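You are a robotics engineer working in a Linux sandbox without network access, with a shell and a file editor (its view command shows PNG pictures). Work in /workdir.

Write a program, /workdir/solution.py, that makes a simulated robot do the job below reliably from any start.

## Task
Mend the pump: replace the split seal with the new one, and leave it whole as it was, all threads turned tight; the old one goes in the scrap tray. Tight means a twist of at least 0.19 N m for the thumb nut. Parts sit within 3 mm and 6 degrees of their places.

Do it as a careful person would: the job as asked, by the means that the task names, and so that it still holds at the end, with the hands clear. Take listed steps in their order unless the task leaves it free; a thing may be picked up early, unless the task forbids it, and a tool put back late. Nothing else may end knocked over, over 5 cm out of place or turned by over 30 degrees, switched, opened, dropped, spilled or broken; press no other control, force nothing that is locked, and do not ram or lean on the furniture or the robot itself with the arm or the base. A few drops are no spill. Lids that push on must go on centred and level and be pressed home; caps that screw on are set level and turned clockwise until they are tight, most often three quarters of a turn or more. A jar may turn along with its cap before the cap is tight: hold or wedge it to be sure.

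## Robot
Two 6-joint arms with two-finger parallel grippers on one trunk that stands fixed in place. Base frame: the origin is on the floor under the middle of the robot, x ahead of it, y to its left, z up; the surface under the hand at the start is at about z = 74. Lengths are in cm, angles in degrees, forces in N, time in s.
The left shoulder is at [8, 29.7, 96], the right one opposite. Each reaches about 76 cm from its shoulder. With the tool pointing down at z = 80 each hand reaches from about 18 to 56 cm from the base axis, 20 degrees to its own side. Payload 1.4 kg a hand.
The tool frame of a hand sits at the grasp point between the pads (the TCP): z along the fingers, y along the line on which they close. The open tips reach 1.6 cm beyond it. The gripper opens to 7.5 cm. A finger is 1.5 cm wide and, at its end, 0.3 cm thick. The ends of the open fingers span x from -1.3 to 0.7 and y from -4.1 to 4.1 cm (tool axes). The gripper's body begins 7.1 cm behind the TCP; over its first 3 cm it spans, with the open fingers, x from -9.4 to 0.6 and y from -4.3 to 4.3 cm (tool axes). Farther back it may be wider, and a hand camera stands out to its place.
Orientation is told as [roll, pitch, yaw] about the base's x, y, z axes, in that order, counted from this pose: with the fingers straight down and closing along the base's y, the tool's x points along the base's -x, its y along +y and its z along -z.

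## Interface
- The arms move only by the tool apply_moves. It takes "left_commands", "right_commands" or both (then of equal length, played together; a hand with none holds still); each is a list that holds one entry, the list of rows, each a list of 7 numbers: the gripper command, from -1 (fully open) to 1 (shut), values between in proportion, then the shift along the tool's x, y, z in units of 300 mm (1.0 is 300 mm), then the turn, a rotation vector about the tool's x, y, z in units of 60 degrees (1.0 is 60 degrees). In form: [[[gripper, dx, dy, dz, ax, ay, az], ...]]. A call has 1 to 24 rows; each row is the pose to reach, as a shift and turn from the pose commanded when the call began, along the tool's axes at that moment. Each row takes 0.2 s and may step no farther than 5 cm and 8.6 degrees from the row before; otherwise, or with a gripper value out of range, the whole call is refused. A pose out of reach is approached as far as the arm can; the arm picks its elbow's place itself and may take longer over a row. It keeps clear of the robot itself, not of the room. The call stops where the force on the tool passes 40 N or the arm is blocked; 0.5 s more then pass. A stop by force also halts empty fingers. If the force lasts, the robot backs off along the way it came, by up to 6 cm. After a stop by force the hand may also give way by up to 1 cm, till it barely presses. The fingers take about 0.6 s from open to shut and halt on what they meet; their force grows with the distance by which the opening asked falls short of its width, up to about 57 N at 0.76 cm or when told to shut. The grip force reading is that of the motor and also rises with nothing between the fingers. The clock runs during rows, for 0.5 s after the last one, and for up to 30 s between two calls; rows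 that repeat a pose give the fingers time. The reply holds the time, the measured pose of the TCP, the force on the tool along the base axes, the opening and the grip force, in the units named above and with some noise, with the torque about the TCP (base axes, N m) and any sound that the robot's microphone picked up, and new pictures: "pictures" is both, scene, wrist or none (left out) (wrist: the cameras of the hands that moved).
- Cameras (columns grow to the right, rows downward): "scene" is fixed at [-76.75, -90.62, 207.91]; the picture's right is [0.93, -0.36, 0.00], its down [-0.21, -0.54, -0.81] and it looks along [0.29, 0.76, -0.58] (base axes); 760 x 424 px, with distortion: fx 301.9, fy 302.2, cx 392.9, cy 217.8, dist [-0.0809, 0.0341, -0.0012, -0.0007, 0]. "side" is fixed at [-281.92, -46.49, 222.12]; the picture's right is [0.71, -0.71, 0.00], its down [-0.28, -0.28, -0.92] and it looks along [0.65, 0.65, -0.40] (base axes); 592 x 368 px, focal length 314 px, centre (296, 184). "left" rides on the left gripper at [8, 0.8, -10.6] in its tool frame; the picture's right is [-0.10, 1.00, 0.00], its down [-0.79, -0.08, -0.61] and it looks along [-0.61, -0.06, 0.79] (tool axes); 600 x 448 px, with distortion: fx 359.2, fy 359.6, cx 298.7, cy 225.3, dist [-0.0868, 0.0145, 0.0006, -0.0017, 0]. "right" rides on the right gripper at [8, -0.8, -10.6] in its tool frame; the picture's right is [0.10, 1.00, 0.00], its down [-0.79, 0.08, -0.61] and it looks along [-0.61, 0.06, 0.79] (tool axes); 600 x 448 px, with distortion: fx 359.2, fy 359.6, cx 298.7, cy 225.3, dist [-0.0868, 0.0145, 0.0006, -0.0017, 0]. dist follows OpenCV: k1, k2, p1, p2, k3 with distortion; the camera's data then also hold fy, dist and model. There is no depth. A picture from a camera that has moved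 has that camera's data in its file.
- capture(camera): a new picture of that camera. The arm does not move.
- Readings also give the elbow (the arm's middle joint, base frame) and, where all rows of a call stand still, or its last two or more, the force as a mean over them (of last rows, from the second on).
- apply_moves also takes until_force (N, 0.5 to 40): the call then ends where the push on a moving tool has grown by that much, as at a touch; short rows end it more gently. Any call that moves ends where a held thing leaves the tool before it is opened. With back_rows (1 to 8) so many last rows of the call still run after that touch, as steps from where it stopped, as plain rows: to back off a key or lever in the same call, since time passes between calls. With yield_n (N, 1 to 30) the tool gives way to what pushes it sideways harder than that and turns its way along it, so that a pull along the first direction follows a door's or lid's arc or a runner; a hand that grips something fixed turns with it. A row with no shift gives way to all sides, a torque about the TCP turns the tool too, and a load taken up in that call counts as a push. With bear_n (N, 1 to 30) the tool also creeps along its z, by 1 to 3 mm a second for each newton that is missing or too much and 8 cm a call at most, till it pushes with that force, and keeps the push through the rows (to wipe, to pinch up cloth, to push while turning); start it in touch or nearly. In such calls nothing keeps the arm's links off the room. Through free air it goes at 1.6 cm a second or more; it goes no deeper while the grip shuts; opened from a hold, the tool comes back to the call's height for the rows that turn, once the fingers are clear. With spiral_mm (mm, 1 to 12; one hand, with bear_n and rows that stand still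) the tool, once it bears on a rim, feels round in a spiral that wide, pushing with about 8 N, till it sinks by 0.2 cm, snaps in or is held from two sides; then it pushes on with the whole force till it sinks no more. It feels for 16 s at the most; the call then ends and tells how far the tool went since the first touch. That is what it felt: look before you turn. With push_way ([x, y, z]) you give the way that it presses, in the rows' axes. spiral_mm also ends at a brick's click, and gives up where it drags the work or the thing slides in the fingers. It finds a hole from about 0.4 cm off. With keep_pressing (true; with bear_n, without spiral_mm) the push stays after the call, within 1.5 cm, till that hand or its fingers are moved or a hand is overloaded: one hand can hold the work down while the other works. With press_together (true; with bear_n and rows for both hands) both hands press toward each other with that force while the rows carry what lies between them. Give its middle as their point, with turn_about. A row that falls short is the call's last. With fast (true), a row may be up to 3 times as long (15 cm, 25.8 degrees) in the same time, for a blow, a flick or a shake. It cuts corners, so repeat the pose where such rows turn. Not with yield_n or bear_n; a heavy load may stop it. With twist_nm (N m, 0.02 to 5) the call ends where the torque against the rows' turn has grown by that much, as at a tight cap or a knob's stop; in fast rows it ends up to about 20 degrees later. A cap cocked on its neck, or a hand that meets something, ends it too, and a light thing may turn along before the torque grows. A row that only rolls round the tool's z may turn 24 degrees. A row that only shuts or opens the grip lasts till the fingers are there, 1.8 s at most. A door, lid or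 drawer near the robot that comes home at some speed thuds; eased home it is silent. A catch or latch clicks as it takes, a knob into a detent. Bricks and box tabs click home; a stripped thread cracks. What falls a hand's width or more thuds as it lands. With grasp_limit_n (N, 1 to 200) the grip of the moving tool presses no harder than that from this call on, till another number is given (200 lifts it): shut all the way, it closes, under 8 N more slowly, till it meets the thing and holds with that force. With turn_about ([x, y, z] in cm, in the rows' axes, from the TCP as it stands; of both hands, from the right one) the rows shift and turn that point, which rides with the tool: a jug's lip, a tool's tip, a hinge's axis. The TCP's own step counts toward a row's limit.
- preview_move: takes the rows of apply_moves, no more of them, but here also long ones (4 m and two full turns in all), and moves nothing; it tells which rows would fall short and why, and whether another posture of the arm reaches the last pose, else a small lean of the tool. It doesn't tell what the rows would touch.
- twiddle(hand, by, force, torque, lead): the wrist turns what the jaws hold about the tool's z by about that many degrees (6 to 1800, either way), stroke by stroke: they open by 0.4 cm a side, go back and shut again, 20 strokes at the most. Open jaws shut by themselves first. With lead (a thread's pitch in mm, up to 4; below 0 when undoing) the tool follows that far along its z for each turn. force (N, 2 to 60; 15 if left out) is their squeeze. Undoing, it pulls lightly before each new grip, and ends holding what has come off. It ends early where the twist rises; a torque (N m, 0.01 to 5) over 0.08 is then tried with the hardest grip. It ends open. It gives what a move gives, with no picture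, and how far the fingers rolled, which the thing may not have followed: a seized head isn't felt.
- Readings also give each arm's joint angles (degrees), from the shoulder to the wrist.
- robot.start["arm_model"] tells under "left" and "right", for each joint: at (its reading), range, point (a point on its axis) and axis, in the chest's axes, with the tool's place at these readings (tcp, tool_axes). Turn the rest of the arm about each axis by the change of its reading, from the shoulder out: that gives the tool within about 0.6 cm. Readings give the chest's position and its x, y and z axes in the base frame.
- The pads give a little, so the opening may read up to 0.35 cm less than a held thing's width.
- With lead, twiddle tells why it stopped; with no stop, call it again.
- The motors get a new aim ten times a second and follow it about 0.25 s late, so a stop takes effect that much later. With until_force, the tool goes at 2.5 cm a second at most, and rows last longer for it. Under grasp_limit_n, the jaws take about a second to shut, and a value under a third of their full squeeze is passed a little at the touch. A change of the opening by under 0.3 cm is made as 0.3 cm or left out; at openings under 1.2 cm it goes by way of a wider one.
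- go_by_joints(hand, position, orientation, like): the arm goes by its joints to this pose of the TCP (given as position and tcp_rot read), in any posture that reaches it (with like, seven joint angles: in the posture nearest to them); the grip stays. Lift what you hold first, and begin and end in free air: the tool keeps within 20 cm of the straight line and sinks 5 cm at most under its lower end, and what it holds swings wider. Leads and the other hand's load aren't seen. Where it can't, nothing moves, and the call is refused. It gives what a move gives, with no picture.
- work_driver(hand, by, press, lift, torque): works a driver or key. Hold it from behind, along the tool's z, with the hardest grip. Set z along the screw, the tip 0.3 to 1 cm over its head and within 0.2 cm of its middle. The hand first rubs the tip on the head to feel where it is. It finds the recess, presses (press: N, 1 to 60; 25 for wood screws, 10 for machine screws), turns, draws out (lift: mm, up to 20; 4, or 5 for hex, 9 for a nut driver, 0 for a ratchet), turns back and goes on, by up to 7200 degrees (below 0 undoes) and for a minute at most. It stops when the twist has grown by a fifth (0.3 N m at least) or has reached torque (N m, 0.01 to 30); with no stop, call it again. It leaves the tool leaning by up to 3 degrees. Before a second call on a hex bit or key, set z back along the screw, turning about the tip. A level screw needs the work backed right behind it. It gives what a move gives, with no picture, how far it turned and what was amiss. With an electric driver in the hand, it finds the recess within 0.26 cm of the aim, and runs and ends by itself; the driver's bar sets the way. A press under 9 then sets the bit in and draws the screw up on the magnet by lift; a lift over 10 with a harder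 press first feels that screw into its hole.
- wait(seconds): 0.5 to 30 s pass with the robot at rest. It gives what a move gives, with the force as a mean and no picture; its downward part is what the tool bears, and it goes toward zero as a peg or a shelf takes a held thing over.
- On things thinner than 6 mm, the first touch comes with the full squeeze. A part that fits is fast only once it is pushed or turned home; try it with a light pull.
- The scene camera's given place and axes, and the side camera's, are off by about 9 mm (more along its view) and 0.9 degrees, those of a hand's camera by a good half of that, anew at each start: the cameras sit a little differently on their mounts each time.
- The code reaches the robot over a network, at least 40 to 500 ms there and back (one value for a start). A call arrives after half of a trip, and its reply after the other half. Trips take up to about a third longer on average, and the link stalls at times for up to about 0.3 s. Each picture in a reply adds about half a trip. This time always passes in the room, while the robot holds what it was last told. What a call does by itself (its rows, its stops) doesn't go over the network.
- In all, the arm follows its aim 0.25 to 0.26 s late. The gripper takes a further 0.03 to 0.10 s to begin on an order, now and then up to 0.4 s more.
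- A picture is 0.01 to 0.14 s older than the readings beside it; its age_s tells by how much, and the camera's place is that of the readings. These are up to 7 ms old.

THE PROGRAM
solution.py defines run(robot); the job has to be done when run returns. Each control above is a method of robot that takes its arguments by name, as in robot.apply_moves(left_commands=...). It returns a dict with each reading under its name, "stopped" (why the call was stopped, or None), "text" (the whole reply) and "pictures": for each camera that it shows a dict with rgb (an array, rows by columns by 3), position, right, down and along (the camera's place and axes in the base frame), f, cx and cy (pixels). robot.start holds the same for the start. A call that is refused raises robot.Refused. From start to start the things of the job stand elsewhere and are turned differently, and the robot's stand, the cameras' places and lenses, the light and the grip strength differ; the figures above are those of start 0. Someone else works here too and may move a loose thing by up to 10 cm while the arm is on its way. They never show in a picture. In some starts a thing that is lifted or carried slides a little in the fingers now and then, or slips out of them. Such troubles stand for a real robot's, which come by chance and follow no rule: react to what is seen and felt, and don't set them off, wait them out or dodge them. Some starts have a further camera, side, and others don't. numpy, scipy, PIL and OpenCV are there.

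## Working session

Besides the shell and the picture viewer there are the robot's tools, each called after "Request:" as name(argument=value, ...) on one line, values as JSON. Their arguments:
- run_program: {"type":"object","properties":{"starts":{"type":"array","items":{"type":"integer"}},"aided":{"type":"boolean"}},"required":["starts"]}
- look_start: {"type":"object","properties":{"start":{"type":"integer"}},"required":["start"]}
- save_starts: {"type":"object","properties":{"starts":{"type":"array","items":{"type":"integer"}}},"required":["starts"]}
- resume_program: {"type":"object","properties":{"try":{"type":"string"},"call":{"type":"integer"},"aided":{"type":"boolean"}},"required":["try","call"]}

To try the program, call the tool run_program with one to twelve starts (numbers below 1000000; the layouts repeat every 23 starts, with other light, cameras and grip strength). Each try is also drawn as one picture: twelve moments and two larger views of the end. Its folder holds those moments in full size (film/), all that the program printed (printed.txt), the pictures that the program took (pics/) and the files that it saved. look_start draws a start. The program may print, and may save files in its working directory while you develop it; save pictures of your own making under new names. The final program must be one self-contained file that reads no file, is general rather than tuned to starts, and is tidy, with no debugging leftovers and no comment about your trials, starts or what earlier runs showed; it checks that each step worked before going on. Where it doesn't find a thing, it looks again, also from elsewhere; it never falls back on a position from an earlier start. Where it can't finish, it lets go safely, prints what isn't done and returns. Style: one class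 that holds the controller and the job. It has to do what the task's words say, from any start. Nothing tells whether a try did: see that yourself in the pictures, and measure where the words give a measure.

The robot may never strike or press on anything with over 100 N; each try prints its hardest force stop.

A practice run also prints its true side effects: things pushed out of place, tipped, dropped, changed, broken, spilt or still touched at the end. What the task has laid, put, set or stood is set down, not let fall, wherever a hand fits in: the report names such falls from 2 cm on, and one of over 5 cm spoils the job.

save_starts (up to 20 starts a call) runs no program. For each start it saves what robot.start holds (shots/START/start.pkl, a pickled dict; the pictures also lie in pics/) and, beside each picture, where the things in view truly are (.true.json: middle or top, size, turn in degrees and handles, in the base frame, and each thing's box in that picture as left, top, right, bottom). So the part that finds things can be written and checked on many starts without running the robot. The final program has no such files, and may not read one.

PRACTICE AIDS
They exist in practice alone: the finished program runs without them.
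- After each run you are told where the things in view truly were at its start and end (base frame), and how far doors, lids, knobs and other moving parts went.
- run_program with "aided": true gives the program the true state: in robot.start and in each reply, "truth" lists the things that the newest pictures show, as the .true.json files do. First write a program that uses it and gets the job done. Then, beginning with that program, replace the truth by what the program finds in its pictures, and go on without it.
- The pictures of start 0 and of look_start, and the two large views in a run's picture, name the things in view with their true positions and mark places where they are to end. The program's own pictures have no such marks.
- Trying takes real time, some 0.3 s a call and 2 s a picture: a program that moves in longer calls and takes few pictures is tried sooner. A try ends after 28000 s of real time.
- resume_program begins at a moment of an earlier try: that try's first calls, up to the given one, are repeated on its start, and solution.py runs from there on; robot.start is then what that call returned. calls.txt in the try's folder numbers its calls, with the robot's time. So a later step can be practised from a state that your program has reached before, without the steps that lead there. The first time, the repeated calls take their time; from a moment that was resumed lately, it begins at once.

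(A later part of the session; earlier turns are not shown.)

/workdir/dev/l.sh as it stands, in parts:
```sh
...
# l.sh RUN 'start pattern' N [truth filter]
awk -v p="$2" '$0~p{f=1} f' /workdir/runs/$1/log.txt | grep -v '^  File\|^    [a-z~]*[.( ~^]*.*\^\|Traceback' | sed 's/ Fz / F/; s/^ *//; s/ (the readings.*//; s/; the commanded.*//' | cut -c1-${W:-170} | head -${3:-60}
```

Request:
run_program(starts=[54,55,56,57,58,59,60,61,62,63,64,65], aided=true)

```text
start 54: the program ran to its end; ended at 1022 s after 618 calls; force stops 0; side effects: none; picture: runs/061_start54/film.png
truly, at the start (base frame, cm): new seal middle [47.8, -2.8, 75.3], turned -120.0 degrees; pump cylinder middle [49.0, 11.0, 82.2], turned -90.0 degrees; pump piston middle [49.0, 11.0, 85.0], turned -90.0 degrees; stroke spacer middle [49.0, 11.0, 82.2], turned -90.0 degrees; guide bush middle [49.0, 11.0, 86.0], turned -90.0 degrees; pump yoke middle [49.0, 11.0, 86.9], turned -90.0 degrees; thumb nut middle [49.0, 15.5, 88.2], turned -90.0 degrees; thumb nut middle [49.0, 6.5, 88.2], turned -90.0 degrees; split seal middle [49.0, 11.0, 78.5], turned -90.0 degrees; scrap tray top [58.0, -15.5, 75.2], turned -90.0 degrees; valve block middle [49.0, 11.0, 81.8], turned -90.0 degrees; service board middle [49.0, 11.0, 74.4], turned -90.0 degrees; scrap tray middle [58.0, -15.5, 76.2], turned -90.0 degrees; orange cloth middle [44.4, -37.4, 76.5], its own corners [[53.0, -34.8, 74.5], [51.2, -41.8, 74.5], [47.8, -41.5, 75.0], [38.3, -29.0, 74.5]], 26% lying open; cloth tray middle [46.0, -37.5, 75.2], turned -90.0 degrees
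truly, at the end (base frame, cm): new seal middle [49.0, 11.0, 78.5], turned -149.0 degrees; pump cylinder middle [49.0, 11.0, 82.2], turned -89.0 degrees; pump piston middle [48.9, 11.0, 85.0], turned -89.0 degrees; stroke spacer middle [48.9, 11.0, 82.2], turned -89.0 degrees; guide bush middle [49.0, 11.0, 86.0], turned -89.0 degrees; pump yoke middle [49.0, 11.0, 86.9], turned -90.0 degrees; thumb nut middle [49.0, 15.5, 88.2], turned 56.0 degrees; thumb nut middle [49.0, 6.5, 88.2], turned -84.0 degrees; scrap tray top [58.1, -15.5, 75.2], turned -90.0 degrees; orange cloth middle [44.4, -37.4, 76.5], its own corners [[53.0, -34.8, 74.5], [51.2, -41.8, 74.5], [47.8, -41.5, 75.0], [38.3, -29.0, 74.5]], 26% lying open; cloth tray middle [46.0, -37.5, 75.2], turned -90.0 degrees; valve block middle [49.0, 11.0, 81.8], turned -90.0 degrees; service board middle [49.0, 11.0, 74.4], turned -90.0 degrees; scrap tray middle [58.1, -15.5, 76.2], turned -90.0 degrees
truly, parts that move: pink mailer front wall turns from 90 (shut) to 0 (open) degrees: 0 at the start, 0 to 0 on the way, 0 at the end; pink mailer left inner wall turns from 90 (shut) to 0 (open) degrees: 0 at the start, 0 to 0 on the way, 0 at the end; pink mailer left outer wall turns from 90 (shut) to 0 (open) degrees: -0 at the start, -0 to -0 on the way, -0 at the end
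Setback: the cylinder slipped out of the fingers. | The pump is mended, and the old seal lies in the scrap tray.

start 55: the program ran to its end; ended at 1142 s after 567 calls; force stops 0; side effects: none; picture: runs/061_start55/film.png
truly, at the start (base frame, cm): new seal middle [49.7, -13.9, 75.3], turned 113.0 degrees; pump cylinder middle [44.0, 1.0, 82.2], turned -90.0 degrees; pump piston middle [44.0, 1.0, 85.0], turned -90.0 degrees; stroke spacer middle [44.0, 1.0, 82.2], turned -90.0 degrees; guide bush middle [44.0, 1.0, 86.0], turned -90.0 degrees; pump yoke middle [44.0, 1.0, 86.9], turned -90.0 degrees; thumb nut middle [44.0, 5.5, 88.2], turned -90.0 degrees; thumb nut middle [44.0, -3.5, 88.2], turned -90.0 degrees; split seal middle [44.0, 1.0, 78.5], turned -90.0 degrees; scrap tray top [53.0, -25.5, 75.2], turned -90.0 degrees; valve block middle [44.0, 1.0, 81.8], turned -90.0 degrees; service board middle [44.0, 1.0, 74.4], turned -90.0 degrees; scrap tray middle [53.0, -25.5, 76.2], turned -90.0 degrees; orange cloth middle [39.4, -47.4, 76.5], its own corners [[48.0, -44.8, 74.5], [46.2, -51.8, 74.5], [42.8, -51.5, 75.0], [33.3, -39.0, 74.5]], 26% lying open; cloth tray middle [41.0, -47.5, 75.2], turned -90.0 degrees
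truly, at the end (base frame, cm): new seal middle [44.0, 1.1, 78.5], turned 81.0 degrees; pump cylinder middle [44.0, 1.1, 82.2], turned -92.0 degrees; pump piston middle [44.0, 1.1, 85.0], turned -92.0 degrees; stroke spacer middle [44.0, 1.1, 82.2], turned -91.0 degrees; guide bush middle [44.0, 1.1, 86.0], turned -89.0 degrees; pump yoke middle [44.0, 1.1, 86.9], turned -91.0 degrees; thumb nut middle [44.1, 5.5, 88.2], turned -157.0 degrees; thumb nut middle [44.0, -3.5, 88.2], turned -101.0 degrees; split seal middle [54.2, -25.6, 75.7], turned 0.0 degrees; scrap tray top [53.7, -25.7, 75.2], turned -90.0 degrees; orange cloth middle [39.4, -47.4, 76.5], its own corners [[48.0, -44.8, 74.5], [46.2, -51.8, 74.5], [42.8, -51.5, 75.0], [33.3, -39.0, 74.5]], 26% lying open; cloth tray middle [41.0, -47.5, 75.2], turned -90.0 degrees; scrap tray middle [53.7, -25.7, 76.2], turned -90.0 degrees
truly, parts that move: pink mailer left inner wall turns from 90 (shut) to 0 (open) degrees: 0 at the start, 0 to 0 on the way, 0 at the end; pink mailer left outer wall turns from 90 (shut) to 0 (open) degrees: -0 at the start, -0 to -0 on the way, -0 at the end; pink mailer front wall turns from 90 (shut) to 0 (open) degrees: 0 at the start, 0 to 0 on the way, 0 at the end; pink mailer right front ear turns from 90 (shut) to 0 (open) degrees: -0 at the start, -0 to -0 on the way, -0 at the end; pink mailer right outer wall turns from 90 (shut) to 0 (open) degrees: -0 at the start, -0 to -0 on the way, -0 at the end
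The pump is mended, and the old seal lies in the scrap tray.

start 56: the program ran to its end; ended at 1054 s after 586 calls; force stops 0; side effects: none; picture: runs/061_start56/film.png
truly, at the start (base frame, cm): new seal middle [58.9, 8.7, 75.3], turned 143.0 degrees; pump cylinder middle [49.0, 21.0, 82.2], turned -90.0 degrees; pump piston middle [49.0, 21.0, 85.0], turned -90.0 degrees; stroke spacer middle [49.0, 21.0, 82.2], turned -90.0 degrees; guide bush middle [49.0, 21.0, 86.0], turned -90.0 degrees; pump yoke middle [49.0, 21.0, 86.9], turned -90.0 degrees; thumb nut middle [49.0, 25.5, 88.2], turned -90.0 degrees; thumb nut middle [49.0, 16.5, 88.2], turned -90.0 degrees; split seal middle [49.0, 21.0, 78.5], turned -90.0 degrees; scrap tray top [58.0, -5.5, 75.2], turned -90.0 degrees; orange cloth middle [44.4, -27.3, 76.5], its own corners [[53.0, -24.8, 74.5], [51.2, -31.8, 74.5], [47.8, -31.5, 75.0], [38.3, -19.0, 74.5]], 26% lying open; cloth tray middle [46.0, -27.5, 75.2], turned -90.0 degrees; valve block middle [49.0, 21.0, 81.8], turned -90.0 degrees; scrap tray middle [58.0, -5.5, 76.2], turned -90.0 degrees; service board middle [49.0, 21.0, 74.4], turned -90.0 degrees
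truly, at the end (base frame, cm): new seal middle [48.9, 21.1, 78.5], turned 43.0 degrees; pump cylinder middle [48.9, 21.1, 82.2], turned -91.0 degrees; pump piston middle [48.9, 21.1, 85.0], turned -90.0 degrees; stroke spacer middle [48.9, 21.1, 82.2], turned -90.0 degrees; guide bush middle [48.9, 21.1, 86.0], turned -90.0 degrees; pump yoke middle [48.9, 21.1, 86.9], turned -91.0 degrees; thumb nut middle [49.0, 25.6, 88.2], turned 93.0 degrees; thumb nut middle [48.9, 16.6, 88.2], turned -2.0 degrees; split seal middle [59.0, -5.0, 75.7], turned -53.0 degrees; scrap tray top [58.5, -5.6, 75.2], turned -90.0 degrees; orange cloth middle [44.4, -27.3, 76.5], its own corners [[53.0, -24.8, 74.5], [51.2, -31.8, 74.5], [47.8, -31.5, 75.0], [38.3, -19.0, 74.5]], 26% lying open; cloth tray middle [46.0, -27.5, 75.2], turned -90.0 degrees; valve block middle [48.9, 21.1, 81.8], turned -91.0 degrees; service board middle [49.0, 21.0, 74.4], turned -90.0 degrees
Setback: the yoke is not where it was. | The pump is mended, and the old seal lies in the scrap tray.

start 57: the program ran to its end; ended at 983 s after 547 calls; force stops 0; side effects: none; picture: runs/061_start57/film.png
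truly, at the start (base frame, cm): new seal middle [58.4, 11.8, 75.3], turned 25.0 degrees; pump cylinder middle [49.0, 16.0, 82.2], turned -90.0 degrees; pump piston middle [49.0, 16.0, 85.0], turned -90.0 degrees; stroke spacer middle [49.0, 16.0, 82.2], turned -90.0 degrees; guide bush middle [49.0, 16.0, 86.0], turned -90.0 degrees; pump yoke middle [49.0, 16.0, 86.9], turned -90.0 degrees; thumb nut middle [49.0, 20.5, 88.2], turned -90.0 degrees; split seal middle [49.0, 16.0, 78.5], turned -90.0 degrees; scrap tray top [58.0, -10.5, 75.2], turned -90.0 degrees; orange cloth middle [44.4, -32.3, 76.5], its own corners [[53.0, -29.8, 74.5], [51.2, -36.8, 74.5], [47.8, -36.5, 75.0], [38.3, -24.0, 74.5]], 26% lying open; cloth tray middle [46.0, -32.5, 75.2], turned -90.0 degrees; scrap tray middle [58.0, -10.5, 76.2], turned -90.0 degrees; valve block middle [49.0, 16.0, 81.8], turned -90.0 degrees; service board middle [49.0, 16.0, 74.4], turned -90.0 degrees
truly, at the end (base frame, cm): new seal middle [49.0, 16.1, 78.5], turned -67.0 degrees; pump cylinder middle [48.9, 16.0, 82.2], turned -90.0 degrees; pump piston middle [48.9, 16.0, 85.0], turned -90.0 degrees; stroke spacer middle [49.0, 16.0, 82.2], turned -90.0 degrees; guide bush middle [48.9, 16.0, 86.0], turned -91.0 degrees; pump yoke middle [48.9, 16.0, 86.9], turned -90.0 degrees; thumb nut middle [49.0, 20.5, 88.2], turned 169.0 degrees; thumb nut middle [49.0, 11.5, 88.2], turned 170.0 degrees; split seal middle [58.6, -10.7, 75.7], turned -72.0 degrees; scrap tray top [58.1, -10.4, 75.2], turned -90.0 degrees; orange cloth middle [44.4, -32.3, 76.5], its own corners [[53.0, -29.8, 74.5], [51.2, -36.8, 74.5], [47.8, -36.5, 75.0], [38.3, -24.0, 74.5]], 26% lying open; cloth tray middle [46.0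, -32.5, 75.2], turned -90.0 degrees; valve block middle [49.0, 16.0, 81.8], turned -90.0 degrees; service board middle [49.0, 16.0, 74.4], turned -90.0 degrees
The pump is mended, and the old seal lies in the scrap tray.

start 58: the program ran to its end; ended at 1123 s after 561 calls; force stops 1, the hardest at 40 N; side effects: none; picture: runs/061_start58/film.png
truly, at the start (base frame, cm): new seal middle [51.4, 5.3, 75.3], turned 146.0 degrees; pump cylinder middle [49.0, 21.0, 82.2], turned -90.0 degrees; pump piston middle [49.0, 21.0, 85.0], turned -90.0 degrees; stroke spacer middle [49.0, 21.0, 82.2], turned -90.0 degrees; guide bush middle [49.0, 21.0, 86.0], turned -90.0 degrees; pump yoke middle [49.0, 21.0, 86.9], turned -90.0 degrees; thumb nut middle [49.0, 25.5, 88.2], turned -90.0 degrees; thumb nut middle [49.0, 16.5, 88.2], turned -90.0 degrees; split seal middle [49.0, 21.0, 78.5], turned -90.0 degrees; scrap tray top [58.0, -5.5, 75.2], turned -90.0 degrees; orange cloth middle [44.4, -27.3, 76.5], its own corners [[53.0, -24.8, 74.5], [51.2, -31.8, 74.5], [47.8, -31.5, 75.0], [38.3, -19.0, 74.5]], 26% lying open; cloth tray middle [46.0, -27.5, 75.2], turned -90.0 degrees; valve block middle [49.0, 21.0, 81.8], turned -90.0 degrees; scrap tray middle [58.0, -5.5, 76.2], turned -90.0 degrees; service board middle [49.0, 21.0, 74.4], turned -90.0 degrees
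truly, at the end (base frame, cm): new seal middle [49.0, 21.1, 78.5], turned 84.0 degrees; pump cylinder middle [49.0, 21.0, 82.2], turned -91.0 degrees; pump piston middle [48.9, 21.1, 85.0], turned -91.0 degrees; stroke spacer middle [48.9, 21.1, 82.2], turned -91.0 degrees; guide bush middle [49.0, 21.0, 86.0], turned -91.0 degrees; pump yoke middle [49.0, 21.0, 86.9], turned -91.0 degrees; thumb nut middle [49.0, 25.5, 88.2], turned -109.0 degrees; thumb nut middle [49.0, 16.5, 88.2], turned 57.0 degrees; split seal middle [58.9, -5.1, 75.7], turned -38.0 degrees; scrap tray top [58.0, -5.5, 75.2], turned -90.0 degrees; orange cloth middle [44.4, -27.3, 76.5], its own corners [[53.0, -24.8, 74.5], [51.2, -31.8, 74.5], [47.8, -31.5, 75.0], [38.3, -19.0, 74.5]], 26% lying open; cloth tray middle [46.0, -27.5, 75.2], turned -90.0 degrees; valve block middle [49.0, 21.0, 81.8], turned -90.0 degrees; service board middle [49.0, 21.0, 74.4], turned -90.0 degrees
Setback: the yoke was not gripped. | Setback: stopped in row 4 (left hand): the force on the tool passed it | The pump is mended, and the old seal lies in the scrap tray.

start 59: the program ran to its end; ended at 927 s after 525 calls; force stops 0; side effects: none; picture: runs/061_start59/film.png
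truly, at the start (base frame, cm): new seal middle [48.8, 1.3, 75.3], turned 8.0 degrees; pump cylinder middle [44.0, 16.0, 82.2], turned -90.0 degrees; pump piston middle [44.0, 16.0, 85.0], turned -90.0 degrees; stroke spacer middle [44.0, 16.0, 82.2], turned -90.0 degrees; guide bush middle [44.0, 16.0, 86.0], turned -90.0 degrees; pump yoke middle [44.0, 16.0, 86.9], turned -90.0 degrees; thumb nut middle [44.0, 20.5, 88.2], turned -90.0 degrees; thumb nut middle [44.0, 11.5, 88.2], turned -90.0 degrees; split seal middle [44.0, 16.0, 78.5], turned -90.0 degrees; scrap tray top [53.0, -10.5, 75.2], turned -90.0 degrees; valve block middle [44.0, 16.0, 81.8], turned -90.0 degrees; service board middle [44.0, 16.0, 74.4], turned -90.0 degrees; scrap tray middle [53.0, -10.5, 76.2], turned -90.0 degrees; orange cloth middle [39.4, -32.4, 76.5], its own corners [[48.0, -29.8, 74.5], [46.2, -36.8, 74.5], [42.8, -36.5, 75.0], [33.3, -24.0, 74.5]], 26% lying open; cloth tray middle [41.0, -32.5, 75.2], turned -90.0 degrees
truly, at the end (base frame, cm): new seal middle [43.5, 16.1, 78.5], turned -49.0 degrees; pump cylinder middle [43.5, 16.1, 82.2], turned -90.0 degrees; pump piston middle [43.6, 16.1, 85.0], turned -90.0 degrees; stroke spacer middle [43.5, 16.1, 82.2], turned -90.0 degrees; guide bush middle [43.5, 16.1, 86.0], turned -90.0 degrees; pump yoke middle [43.5, 16.1, 86.9], turned -91.0 degrees; thumb nut middle [43.7, 20.6, 88.2], turned 170.0 degrees; thumb nut middle [43.5, 11.6, 88.2], turned -78.0 degrees; split seal middle [52.4, -10.5, 75.7], turned 11.0 degrees; scrap tray top [53.1, -10.5, 75.2], turned -90.0 degrees; orange cloth middle [39.4, -32.4, 76.5], its own corners [[48.0, -29.8, 74.5], [46.2, -36.8, 74.5], [42.8, -36.5, 75.0], [33.3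, -24.0, 74.5]], 26% lying open; cloth tray middle [41.0, -32.5, 75.2], turned -90.0 degrees; valve block middle [43.6, 16.1, 81.8], turned -91.0 degrees; service board middle [44.0, 16.0, 74.4], turned -90.0 degrees
truly, parts that move: pink mailer front wall turns from 90 (shut) to 0 (open) degrees: 0 at the start, 0 to 0 on the way, 0 at the end
The pump is mended, and the old seal lies in the scrap tray.

start 60: the program ran to its end; ended at 1016 s after 532 calls; force stops 0; side effects: none; picture: runs/061_start60/film.png
truly, at the start (base frame, cm): new seal middle [54.2, 19.4, 75.3], turned -24.0 degrees; pump cylinder middle [44.0, 21.0, 82.2], turned -90.0 degrees; pump piston middle [44.0, 21.0, 85.0], turned -90.0 degrees; stroke spacer middle [44.0, 21.0, 82.2], turned -90.0 degrees; guide bush middle [44.0, 21.0, 86.0], turned -90.0 degrees; pump yoke middle [44.0, 21.0, 86.9], turned -90.0 degrees; thumb nut middle [44.0, 25.5, 88.2], turned -90.0 degrees; thumb nut middle [44.0, 16.5, 88.2], turned -90.0 degrees; split seal middle [44.0, 21.0, 78.5], turned -90.0 degrees; scrap tray top [53.0, -5.5, 75.2], turned -90.0 degrees; orange cloth middle [39.4, -27.3, 76.5], its own corners [[48.0, -24.8, 74.5], [46.2, -31.8, 74.5], [42.8, -31.5, 75.0], [33.3, -19.0, 74.5]], 26% lying open; cloth tray middle [41.0, -27.5, 75.2], turned -90.0 degrees; scrap tray middle [53.0, -5.5, 76.2], turned -90.0 degrees; valve block middle [44.0, 21.0, 81.8], turned -90.0 degrees; service board middle [44.0, 21.0, 74.4], turned -90.0 degrees; mailer leaflet middle [55.8, -26.1, 53.3], turned 0.0 degrees
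truly, at the end (base frame, cm): new seal middle [43.9, 21.1, 78.5], turned -163.0 degrees; pump cylinder middle [44.0, 21.1, 82.2], turned -90.0 degrees; pump piston middle [44.0, 21.1, 85.0], turned -90.0 degrees; stroke spacer middle [44.0, 21.1, 82.2], turned -90.0 degrees; guide bush middle [44.0, 21.1, 86.0], turned -90.0 degrees; pump yoke middle [44.0, 21.1, 86.9], turned -91.0 degrees; thumb nut middle [44.1, 25.6, 88.2], turned -158.0 degrees; thumb nut middle [44.0, 16.6, 88.2], turned 142.0 degrees; split seal middle [53.6, -5.3, 75.7], turned -27.0 degrees; scrap tray top [53.3, -5.3, 75.2], turned -90.0 degrees; orange cloth middle [39.4, -27.3, 76.5], its own corners [[48.0, -24.8, 74.5], [46.2, -31.8, 74.5], [42.8, -31.5, 75.0], [33.3, -19.0, 74.5]], 26% lying open; cloth tray middle [41.0, -27.5, 75.2], turned -90.0 degrees; valve block middle [44.0, 21.1, 81.8], turned -91.0 degrees; service board middle [44.0, 21.0, 74.4], turned -90.0 degrees
Setback: the old seal does not come off. | The pump is mended, and the old seal lies in the scrap tray.

start 61: the program ran to its end; ended at 891 s after 523 calls; force stops 0; side effects: none; picture: runs/061_start61/film.png
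truly, at the start (base frame, cm): new seal middle [39.0, -10.1, 75.3], turned -165.0 degrees; pump cylinder middle [39.0, 6.0, 82.2], turned -90.0 degrees; pump piston middle [39.0, 6.0, 85.0], turned -90.0 degrees; stroke spacer middle [39.0, 6.0, 82.2], turned -90.0 degrees; guide bush middle [39.0, 6.0, 86.0], turned -90.0 degrees; pump yoke middle [39.0, 6.0, 86.9], turned -90.0 degrees; thumb nut middle [39.0, 10.5, 88.2], turned -90.0 degrees; thumb nut middle [39.0, 1.5, 88.2], turned -90.0 degrees; split seal middle [39.0, 6.0, 78.5], turned -90.0 degrees; scrap tray top [48.0, -20.5, 75.2], turned -90.0 degrees; valve block middle [39.0, 6.0, 81.8], turned -90.0 degrees; service board middle [39.0, 6.0, 74.4], turned -90.0 degrees; scrap tray middle [48.0, -20.5, 76.2], turned -90.0 degrees; pump leaflet middle [65.7, 4.1, 87.3], turned -90.0 degrees; orange cloth middle [34.4, -42.3, 76.5], its own corners [[43.0, -39.8, 74.5], [41.2, -46.8, 74.5], [37.8, -46.5, 75.0], [28.3, -34.0, 74.5]], 26% lying open; cloth tray middle [36.0, -42.5, 75.2], turned -90.0 degrees
truly, at the end (base frame, cm): new seal middle [39.0, 6.0, 78.5], turned 156.0 degrees; pump cylinder middle [39.0, 6.0, 82.2], turned -90.0 degrees; pump piston middle [39.0, 6.0, 85.0], turned -91.0 degrees; stroke spacer middle [39.0, 6.0, 82.2], turned -91.0 degrees; guide bush middle [38.9, 6.0, 86.0], turned -91.0 degrees; pump yoke middle [38.9, 6.0, 86.9], turned -90.0 degrees; thumb nut middle [39.0, 10.5, 88.2], turned -147.0 degrees; thumb nut middle [39.0, 1.5, 88.2], turned 35.0 degrees; split seal middle [48.9, -20.4, 75.7], turned 10.0 degrees; scrap tray top [48.4, -20.5, 75.2], turned -90.0 degrees; orange cloth middle [34.4, -42.3, 76.5], its own corners [[43.0, -39.8, 74.5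], [41.2, -46.8, 74.5], [37.8, -46.5, 75.0], [28.3, -34.0, 74.5]], 26% lying open; cloth tray middle [36.0, -42.5, 75.2], turned -90.0 degrees; scrap tray middle [48.4, -20.5, 76.2], turned -90.0 degrees; valve block middle [39.0, 6.0, 81.8], turned -90.0 degrees; service board middle [39.0, 6.0, 74.4], turned -90.0 degrees
The pump is mended, and the old seal lies in the scrap tray.

start 62: the program ran to its end; ended at 1033 s after 478 calls; force stops 0; side effects: none; picture: runs/061_start62/film.png
truly, at the start (base frame, cm): new seal middle [54.1, 8.4, 75.3], turned -90.0 degrees; pump cylinder middle [44.0, 16.0, 82.2], turned -90.0 degrees; pump piston middle [44.0, 16.0, 85.0], turned -90.0 degrees; stroke spacer middle [44.0, 16.0, 82.2], turned -90.0 degrees; guide bush middle [44.0, 16.0, 86.0], turned -90.0 degrees; pump yoke middle [44.0, 16.0, 86.9], turned -90.0 degrees; thumb nut middle [44.0, 20.5, 88.2], turned -90.0 degrees; thumb nut middle [44.0, 11.5, 88.2], turned -90.0 degrees; split seal middle [44.0, 16.0, 78.5], turned -90.0 degrees; scrap tray top [53.0, -10.5, 75.2], turned -90.0 degrees; orange cloth middle [39.4, -32.3, 76.5], its own corners [[48.0, -29.8, 74.5], [46.2, -36.8, 74.5], [42.8, -36.5, 75.0], [33.3, -24.0, 74.5]], 26% lying open; cloth tray middle [41.0, -32.5, 75.2], turned -90.0 degrees; scrap tray middle [53.0, -10.5, 76.2], turned -90.0 degrees; valve block middle [44.0, 16.0, 81.8], turned -90.0 degrees; service board middle [44.0, 16.0, 74.4], turned -90.0 degrees; mailer leaflet middle [55.8, -31.1, 53.3], turned 0.0 degrees
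truly, at the end (base frame, cm): new seal middle [43.9, 16.0, 78.5], turned -111.0 degrees; pump cylinder middle [43.9, 16.0, 82.2], turned -90.0 degrees; pump piston middle [43.9, 16.0, 85.0], turned -90.0 degrees; stroke spacer middle [43.9, 16.1, 82.2], turned -90.0 degrees; guide bush middle [44.0, 16.0, 86.0], turned -90.0 degrees; pump yoke middle [43.9, 16.0, 86.9], turned -90.0 degrees; thumb nut middle [44.0, 20.5, 88.2], turned -176.0 degrees; thumb nut middle [44.0, 11.5, 88.2], turned -173.0 degrees; split seal middle [53.8, -10.2, 75.7], turned 12.0 degrees; scrap tray top [53.2, -10.4, 75.2], turned -90.0 degrees; orange cloth middle [39.4, -32.3, 76.5], its own corners [[48.0, -29.8, 74.5], [46.2, -36.8, 74.5], [42.8, -36.5, 75.0], [33.3, -24.0, 74.5]], 26% lying open; cloth tray middle [41.0, -32.5, 75.2], turned -90.0 degrees; valve block middle [44.0, 16.0, 81.8], turned -90.0 degrees; service board middle [44.0, 16.0, 74.4], turned -90.0 degrees; scrap tray middle [53.2, -10.4, 76.2], turned -90.0 degrees
The pump is mended, and the old seal lies in the scrap tray.

start 63: the program ran to its end; ended at 893 s after 523 calls; force stops 0; side effects: none; picture: runs/061_start63/film.png
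truly, at the start (base frame, cm): new seal middle [47.8, -4.9, 75.3], turned 38.0 degrees; pump cylinder middle [39.0, 6.0, 82.2], turned -90.0 degrees; pump piston middle [39.0, 6.0, 85.0], turned -90.0 degrees; stroke spacer middle [39.0, 6.0, 82.2], turned -90.0 degrees; guide bush middle [39.0, 6.0, 86.0], turned -90.0 degrees; pump yoke middle [39.0, 6.0, 86.9], turned -90.0 degrees; thumb nut middle [39.0, 10.5, 88.2], turned -90.0 degrees; thumb nut middle [39.0, 1.5, 88.2], turned -90.0 degrees; split seal middle [39.0, 6.0, 78.5], turned -90.0 degrees; scrap tray top [48.0, -20.5, 75.2], turned -90.0 degrees; valve block middle [39.0, 6.0, 81.8], turned -90.0 degrees; service board middle [39.0, 6.0, 74.4], turned -90.0 degrees; scrap tray middle [48.0, -20.5, 76.2], turned -90.0 degrees; orange cloth middle [34.4, -42.3, 76.5], its own corners [[43.0, -39.8, 74.5], [41.2, -46.8, 74.5], [37.8, -46.5, 75.0], [28.3, -34.0, 74.5]], 26% lying open; pump leaflet middle [65.9, 7.4, 87.3], turned -90.0 degrees; cloth tray middle [36.0, -42.5, 75.2], turned -90.0 degrees
truly, at the end (base frame, cm): new seal middle [37.8, 6.9, 78.5], turned 34.0 degrees; pump cylinder middle [37.8, 6.9, 82.2], turned -90.0 degrees; pump piston middle [37.8, 6.9, 85.0], turned -90.0 degrees; stroke spacer middle [37.8, 6.9, 82.2], turned -90.0 degrees; guide bush middle [37.8, 6.9, 86.0], turned -90.0 degrees; pump yoke middle [37.8, 6.9, 86.9], turned -91.0 degrees; thumb nut middle [37.9, 11.4, 88.2], turned 156.0 degrees; thumb nut middle [37.7, 2.4, 88.2], turned -126.0 degrees; split seal middle [46.9, -20.6, 75.7], turned -11.0 degrees; scrap tray top [48.7, -20.3, 75.2], turned -90.0 degrees; orange cloth middle [34.4, -42.3, 76.5], its own corners [[43.0, -39.8, 74.5],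 [41.2, -46.8, 74.5], [37.8, -46.5, 75.0], [28.3, -34.0, 74.5]], 26% lying open; cloth tray middle [36.0, -42.5, 75.2], turned -90.0 degrees; scrap tray middle [48.7, -20.3, 76.2], turned -90.0 degrees; valve block middle [37.8, 6.9, 81.8], turned -91.0 degrees; service board middle [39.0, 6.0, 74.4], turned -90.0 degrees
truly, parts that move: pink mailer left inner wall turns from 90 (shut) to 0 (open) degrees: 0 at the start, 0 to 0 on the way, 0 at the end; pink mailer right outer wall turns from 90 (shut) to 0 (open) degrees: -0 at the start, -0 to -0 on the way, -0 at the end
Setback: the old seal slipped out of the fingers. | The pump is mended, and the old seal lies in the scrap tray.

start 64: the program ran to its end; ended at 857 s after 485 calls; force stops 0; side effects: none; picture: runs/061_start64/film.png
truly, at the start (base frame, cm): new seal middle [41.3, -2.2, 75.3], turned -1.0 degrees; pump cylinder middle [44.0, 11.0, 82.2], turned -90.0 degrees; pump piston middle [44.0, 11.0, 85.0], turned -90.0 degrees; stroke spacer middle [44.0, 11.0, 82.2], turned -90.0 degrees; guide bush middle [44.0, 11.0, 86.0], turned -90.0 degrees; pump yoke middle [44.0, 11.0, 86.9], turned -90.0 degrees; thumb nut middle [44.0, 15.5, 88.2], turned -90.0 degrees; thumb nut middle [44.0, 6.5, 88.2], turned -90.0 degrees; split seal middle [44.0, 11.0, 78.5], turned -90.0 degrees; scrap tray top [53.0, -15.5, 75.2], turned -90.0 degrees; orange cloth middle [39.4, -37.3, 76.5], its own corners [[48.0, -34.8, 74.5], [46.2, -41.8, 74.5], [42.8, -41.5, 75.0], [33.3, -29.0, 74.5]], 26% lying open; cloth tray middle [41.0, -37.5, 75.2], turned -90.0 degrees; scrap tray middle [53.0, -15.5, 76.2], turned -90.0 degrees; valve block middle [44.0, 11.0, 81.8], turned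 -90.0 degrees; service board middle [44.0, 11.0, 74.4], turned -90.0 degrees; mailer leaflet middle [55.8, -36.1, 53.3], turned 0.0 degrees
truly, at the end (base frame, cm): new seal middle [43.9, 11.0, 78.5], turned -20.0 degrees; pump cylinder middle [43.9, 11.0, 82.2], turned -90.0 degrees; pump piston middle [43.9, 11.0, 85.0], turned -90.0 degrees; stroke spacer middle [43.9, 11.0, 82.2], turned -90.0 degrees; guide bush middle [43.9, 11.0, 86.0], turned -90.0 degrees; pump yoke middle [43.9, 11.0, 86.9], turned -90.0 degrees; thumb nut middle [44.0, 15.5, 88.2], turned 143.0 degrees; thumb nut middle [44.0, 6.5, 88.2], turned -134.0 degrees; split seal middle [53.6, -15.7, 75.7], turned -88.0 degrees; scrap tray top [53.2, -15.4, 75.2], turned -90.0 degrees; orange cloth middle [39.4, -37.3, 76.5], its own corners [[48.0, -34.8, 74.5], [46.2, -41.8, 74.5], [42.8, -41.5, 75.0], [33.3, -29.0, 74.5]], 26% lying open; cloth tray middle [41.0, -37.5, 75.2], turned -90.0 degrees; valve block middle [44.0, 11.0, 81.8], turned -90.0 degrees; service board middle [44.0, 11.0, 74.4], turned -90.0 degrees; scrap tray middle [53.2, -15.4, 76.2], turned -90.0 degrees
The pump is mended, and the old seal lies in the scrap tray.

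start 65: the program ran to its end; ended at 1017 s after 555 calls; force stops 0; side effects: none; picture: runs/061_start65/film.png
truly, at the start (base frame, cm): new seal middle [51.4, -4.9, 75.3], turned 11.0 degrees; pump cylinder middle [49.0, 11.0, 82.2], turned -90.0 degrees; pump piston middle [49.0, 11.0, 85.0], turned -90.0 degrees; stroke spacer middle [49.0, 11.0, 82.2], turned -90.0 degrees; guide bush middle [49.0, 11.0, 86.0], turned -90.0 degrees; pump yoke middle [49.0, 11.0, 86.9], turned -90.0 degrees; thumb nut middle [49.0, 15.5, 88.2], turned -90.0 degrees; thumb nut middle [49.0, 6.5, 88.2], turned -90.0 degrees; split seal middle [49.0, 11.0, 78.5], turned -90.0 degrees; scrap tray top [58.0, -15.5, 75.2], turned -90.0 degrees; valve block middle [49.0, 11.0, 81.8], turned -90.0 degrees; service board middle [49.0, 11.0, 74.4], turned -90.0 degrees; scrap tray middle [58.0, -15.5, 76.2], turned -90.0 degrees; orange cloth middle [44.4, -37.4, 76.5], its own corners [[53.0, -34.8, 74.5], [51.2, -41.8, 74.5], [47.8, -41.5, 75.0], [38.3, -29.0, 74.5]], 26% lying open; cloth tray middle [46.0, -37.5, 75.2], turned -90.0 degrees
truly, at the end (base frame, cm): new seal middle [48.9, 11.0, 78.5], turned 17.0 degrees; pump cylinder middle [49.0, 11.0, 82.2], turned -91.0 degrees; pump piston middle [49.0, 11.0, 85.0], turned -91.0 degrees; stroke spacer middle [48.9, 11.1, 82.2], turned -91.0 degrees; guide bush middle [49.0, 11.0, 86.0], turned -91.0 degrees; pump yoke middle [49.0, 11.0, 86.9], turned -91.0 degrees; thumb nut middle [49.0, 15.5, 88.2], turned -63.0 degrees; thumb nut middle [49.0, 6.5, 88.2], turned 144.0 degrees; split seal middle [58.3, -15.7, 75.7], turned -79.0 degrees; scrap tray top [58.2, -15.5, 75.2], turned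 -90.0 degrees; orange cloth middle [44.4, -37.4, 76.5], its own corners [[53.0, -34.8, 74.5], [51.2, -41.8, 74.5], [47.8, -41.5, 75.0], [38.3, -29.0, 74.5]], 26% lying open; cloth tray middle [46.0, -37.5, 75.2], turned -90.0 degrees; valve block middle [49.0, 11.0, 81.8], turned -90.0 degrees; service board middle [49.0, 11.0, 74.4], turned -90.0 degrees
truly, parts that move: pink mailer tuck flap turns from 90 (shut) to 0 (open) degrees: -0 at the start, -0 to -0 on the way, -0 at the end
The pump is mended, and the old seal lies in the scrap tray.
```

```bash
cd /workdir; f(){ echo "== $1"; grep -m1 -B$3 -A$4 "$2" runs/061_start$1/log.txt | sed 's/ Fz / F/; s/^ *//; s/ (the readings.*//' | cut -c1-${W:-165}; }; f 54 'cylinder slipped' 6 9; tail -9 runs/061_start54/log.txt | cut -c1-190; f 58 'yoke was not gripped' 7 3; f 58 'stopped in row' 4 3; f 56 'yoke is not where' 3 8;  f 63 'old seal slipped' 12 6
```

```text
== 54
locate cylinder -8.57 12.99 -0.13 -0.13 -0.22 -0.07 0.6 252 F1.2 w 3.48 v122 r0.56/732
locate cylinder -8.65 13.03 -0.09 0.08 0.24 -0.06 0.62 268 F1.3 w 3.48 v123 r0.55/712
pick -0.08 -0.1 -1.35 F1.3 w 3.48 v123 r0.55/712
locate cylinder -8.6 12.98 -0.11 0.11 0.34 -0.06 0.64 268 F0.8 w 3.48 v124 r0.54/655
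pick 0.06 -0.1 0.17 F0.8 w 3.48 v124 r0.54/655
[call 320 stopped: stopped in row 5 (left hand): the held thing left the tool; the commanded pose is now the measured one]
Setback: the cylinder slipped out of the fingers.
truth new -0.1,0,3.7; cylin -9.7,13.3,3.2; pisto -9.6,13.3,5.8 t1; yoke 0.7,17.1,0.5 y-90; nut -8.8,26.9,0.8; nut -9.1,20.9,0.8; split -10.3,-7.9,0.5; block 0,0,7 y-
truth new -0.1,0,3.7; cylin -9.7,13.3,3.2; pisto -9.6,13.3,5.8 t1; yoke 0.7,17.1,0.5 y-90; nut -8.8,26.9,0.8; nut -9.1,20.9,0.8; split -10.3,-7.9,0.5; block 0,0,7 y-
>> cylinder: None -> pump call 323 t 508.0 left
spot cylinder -9.66 13.4 -0.05 0.38 0.16 0.19 0.62 275 F1.2 w 7.47 v126 r0.63/628
locate cylinder -9.58 13.13 -0.01 -0.53 -0.16 0.31 0.61 274 F-0.9 w 7.47 v128 r0.56/741
truth new -0.1,0,3.7; cylin -9.7,13.3,3.2; pisto -9.6,13.3,5.8 t1; yoke 0.7,17.1,0.5 y-90; nut -8.8,26.9,0.8; nut -9.1,20.9,0.8; split -10.3,-7.9,0.5; block 0,0,7 y-
>> cylinder: board -> pump call 329 t 518.6 left
locate cylinder -9.47 13.3 -0.16 0 -0.53 0.24 0.62 243 F0.7 w 3.51 v129 r0.55/736
locate cylinder -9.6 13.36 -0.13 -0.12 0.16 0.26 0.58 268 F0.9 w 3.51 v130 r0.56/691
>> old seal: hand -> tray call 606 t 1001.5 right
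    locate scrap tray 10.48 -26.48 -0.29 0.3 0.68 -179.74 0.6 191 Fz -2.2 w 4.51 v216 X0.00/0
    locate scrap tray 10.7 -26.24 -0.61 -0.01 0.71 -179.48 0.59 199 Fz 1.0 w 4.51 v217 X0.00/0
    held 10.13 -26.62 3.22 0.13 1.42 13.97 0.75 Fz 1.0 w 4.51 v218 X0.00/0
  v219 reg True q 0.55 n 345 step [-0.63  0.19 -0.63 -0.53  0.38 -0.81]
    on pump old seal -0.03 0.01 3.21 -0.22 0.07 0 0 32 Fz -1.5 w 7.47 v219 r0.55/345
    in tray 0.7 276 0.25 Fz -1.5 w 7.47 v219 r0.55/345
The pump is mended, and the old seal lies in the scrap tray.
     truth new 0,0,3.7; cylin 0,0,7.4; pisto -0.1,0,10.2; yoke 0,0,12.1 y-90; nut 0,4.5,13.4; nut 0,-4.5,13.4; split 9.8,-26.6,0.9; block 0,0,7 y-90
== 58
held 0.37 -4.79 17.12 -1.46 0.72 80.57 0.65 F-2.5 w 2.44 v39 r0.61/586
truth new 2.4,-15.7,0.5; cylin 0,0,7.4; pisto 0,0,10.2; yoke 0,0,12.1 y-90; nut -8.9,26.4,0.8; nut 0.5,-4.4,17.7 t2; split 0,0,3.7; block 0,0,7 y-90
>> right nut: hand -> board call 85 t 253.5 left
held -8.99 20.9 3.71 -0.05 -0.33 -59.68 0.65 F0.7 w 2.44 v40 r0.65/170
locate right nut -8.81 20.39 0.01 0.05 0.06 -60.09 0.52 72 F-1.9 w 4.22 v41 r0.62/387
truth new 2.4,-15.7,0.5; cylin 0,0,7.4; pisto 0,0,10.2; yoke 0,0,12.1 y-90; nut -8.9,26.4,0.8; nut -8.9,20.5,0.8; split 0,0,3.7; block 0,0,7 y-90
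>> yoke: pump -> board call 93 t 269.7 left
Setback: the yoke was not gripped.
truth new 2.4,-15.7,0.5; cylin 0,0,7.4; pisto 0,0,10.2; yoke 0,0,12.1 y-90; nut -8.9,26.4,0.8; nut -8.9,20.5,0.8; split 0,0,3.7; block 0,0,7 y-90
truth new 2.4,-15.7,0.5; cylin 0,0,7.4; pisto 0,0,10.2; yoke 0,0,12.1 y-90; nut -8.9,26.4,0.8; nut -8.9,20.5,0.8; split 0,0,3.7; block 0,0,7 y-90
>> yoke: pump -> board call 104 t 286.3 left
== 58
old seal -0.04 -0.07 4.15 0.56 0.07 0.01 0.73 F-1.7 w 7.0 v63 r0.60/366
rock -0.1 -0.47 4.8 F-4.0 w 5.1 v64 r0.57/355
rock 0.07 -0.76 4.93 F-4.0 w 5.1 v64 r0.57/355
rock -0.08 -0.45 5.25 F-3.7 w 5.1 v64 r0.57/355
[call 168 stopped: stopped in row 3 (left hand): the held thing left the tool; the commanded pose is now the measured one]
rock 1.23 -0.76 6.71 F-0.1 w 4.52 v64 r0.57/355
left on pump 0 F-0.6 w 4.52 v65 r0.58/317
held 0.02 0 9.08 -2.68 3.64 -90.46 0.64 F-0.6 w 4.52 v66 r0.61/331
== 56
truth new 0,0,3.8 t2; cylin 0,0,7.5 t1; pisto 0,0,10.2; yoke 0.8,17,0.5 y-90; nut -8.7,26.9,0.8; nut -9.2,20.8,0.8; split -10.4,-7.9,0.5; block 0,0,7 y-91
>> yoke: board -> pump call 303 t 521.7 left
locate yoke 0.62 16.84 0.8 -0.02 0 0.01 0.02 186 F1.1 w 5.53 v114 r0.51/364
Setback: the yoke is not where it was.
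truth new 0,0,3.8 t2; cylin 0,0,7.5 t1; pisto 0,0,10.2; yoke 7.1,16.2,0.5 y-87; nut -8.7,26.9,0.8; nut -9.2,20.8,0.8; split -10.4,-7.9,0.5; block 0,0,7 y-91
truth new 0,0,3.8 t2; cylin 0,0,7.5 t1; pisto 0,0,10.2; yoke 7.1,16.2,0.5 y-87; nut -8.7,26.9,0.8; nut -9.2,20.8,0.8; split -10.4,-7.9,0.5; block 0,0,7 y-91
>> yoke: None -> pump call 308 t 530.3 left
spot yoke 7.1 16.26 -0.18 0.33 0.12 4.05 0.83 186 F-2.2 w 7.5 v116 r0.61/937
locate yoke 7.07 16.29 -0.21 -0.09 0.05 3.6 0.87 186 F-1.7 w 7.5 v118 r0.54/800
truth new 0,0,3.8 t2; cylin 0,0,7.5 t1; pisto 0,0,10.2; yoke 7.1,16.2,0.5 y-87; nut -8.7,26.9,0.8; nut -9.2,20.8,0.8; split -10.4,-7.9,0.5; block 0,0,7 y-91
>> yoke: board -> pump call 314 t 564.2 left
locate yoke 7.11 16.11 0.08 0.03 0.01 3.46 0.87 186 F0.2 w 5.51 v119 X0.43/140
== 63
pump -2.2 1.12 0.21 1.62 2.47 -3.14 0.64 993 0 0 F-1.3 w 7.51 v174 
zeros 0.13 -0.25 0.38 -0.58 2.01 -2.54 F-1.3 w 7.51 v174 
locate old seal -4.43 -11.92 -0.13 -0.12 -0.22 40.89 0.8 144 F2.3 w 7.51 v175 r0.55/394
locate old seal -4.41 -11.87 -0.13 -0.06 -0.2 40.89 0.82 141 F1.4 w 7.51 v176 r0.56/374
pick -0.08 0.06 -1.5 F1.4 w 7.51 v176 r0.56/374
locate old seal -4.39 -11.88 -0.1 -0.13 -0.16 40.89 0.76 139 F2.3 w 7.51 v177 r0.57/356
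pick 0.05 0.16 -0.05 F2.3 w 7.51 v177 r0.57/356
held -4.56 -12.15 2.11 -0.11 0.71 55.53 0.23 F-2.3 w 4.49 v178 r0.56/195
truth new 0,0,3.7; cylin 0,0,7.4; pisto 0,0,10.2; yoke 0,0,12.1 y-91; nut 0.1,4.5,13.4; nut -0.1,-4.5,13.4; split -4.9,-12.2,0.5; block 0,0,7 y-91
>> old seal: hand -> tray call 488 t 836.6 right
locate scrap tray 9.67 -27.35 -0.47 -0.34 -0.31 1.06 0.48 164 F-1.8 w 4.49 v179 X0.00/0
locate scrap tray 9.49 -27.2 -0.53 -0.39 -0.3 1.2 0.49 148 F0.9 w 4.49 v180 X0.00/0
Setback: the old seal slipped out of the fingers.
truth new 0,0,3.7; cylin 0,0,7.4; pisto 0,0,10.2; yoke 0,0,12.1 y-91; nut 0.1,4.5,13.4; nut -0.1,-4.5,13.4; split -4.9,-12.2,0.5; block 0,0,7 y-91
truth new 0,0,3.7; cylin 0,0,7.4; pisto 0,0,10.2; yoke 0,0,12.1 y-91; nut 0.1,4.5,13.4; nut -0.1,-4.5,13.4; split -4.9,-12.2,0.5; block 0,0,7 y-91
>> old seal: None -> tray call 498 t 851.0 right
on pump old seal -0.03 0.01 3.21 -0.16 -0.28 0 0 32 F1.3 w 7.51 v184 r0.60/347
in tray 0.62 276 0 F1.3 w 7.51 v184 r0.60/347
spot old seal -4.58 -12.13 -0.25 0.11 -0.04 0.01 0.79 57 F1.3 w 7.51 v184 r0.60/347
```

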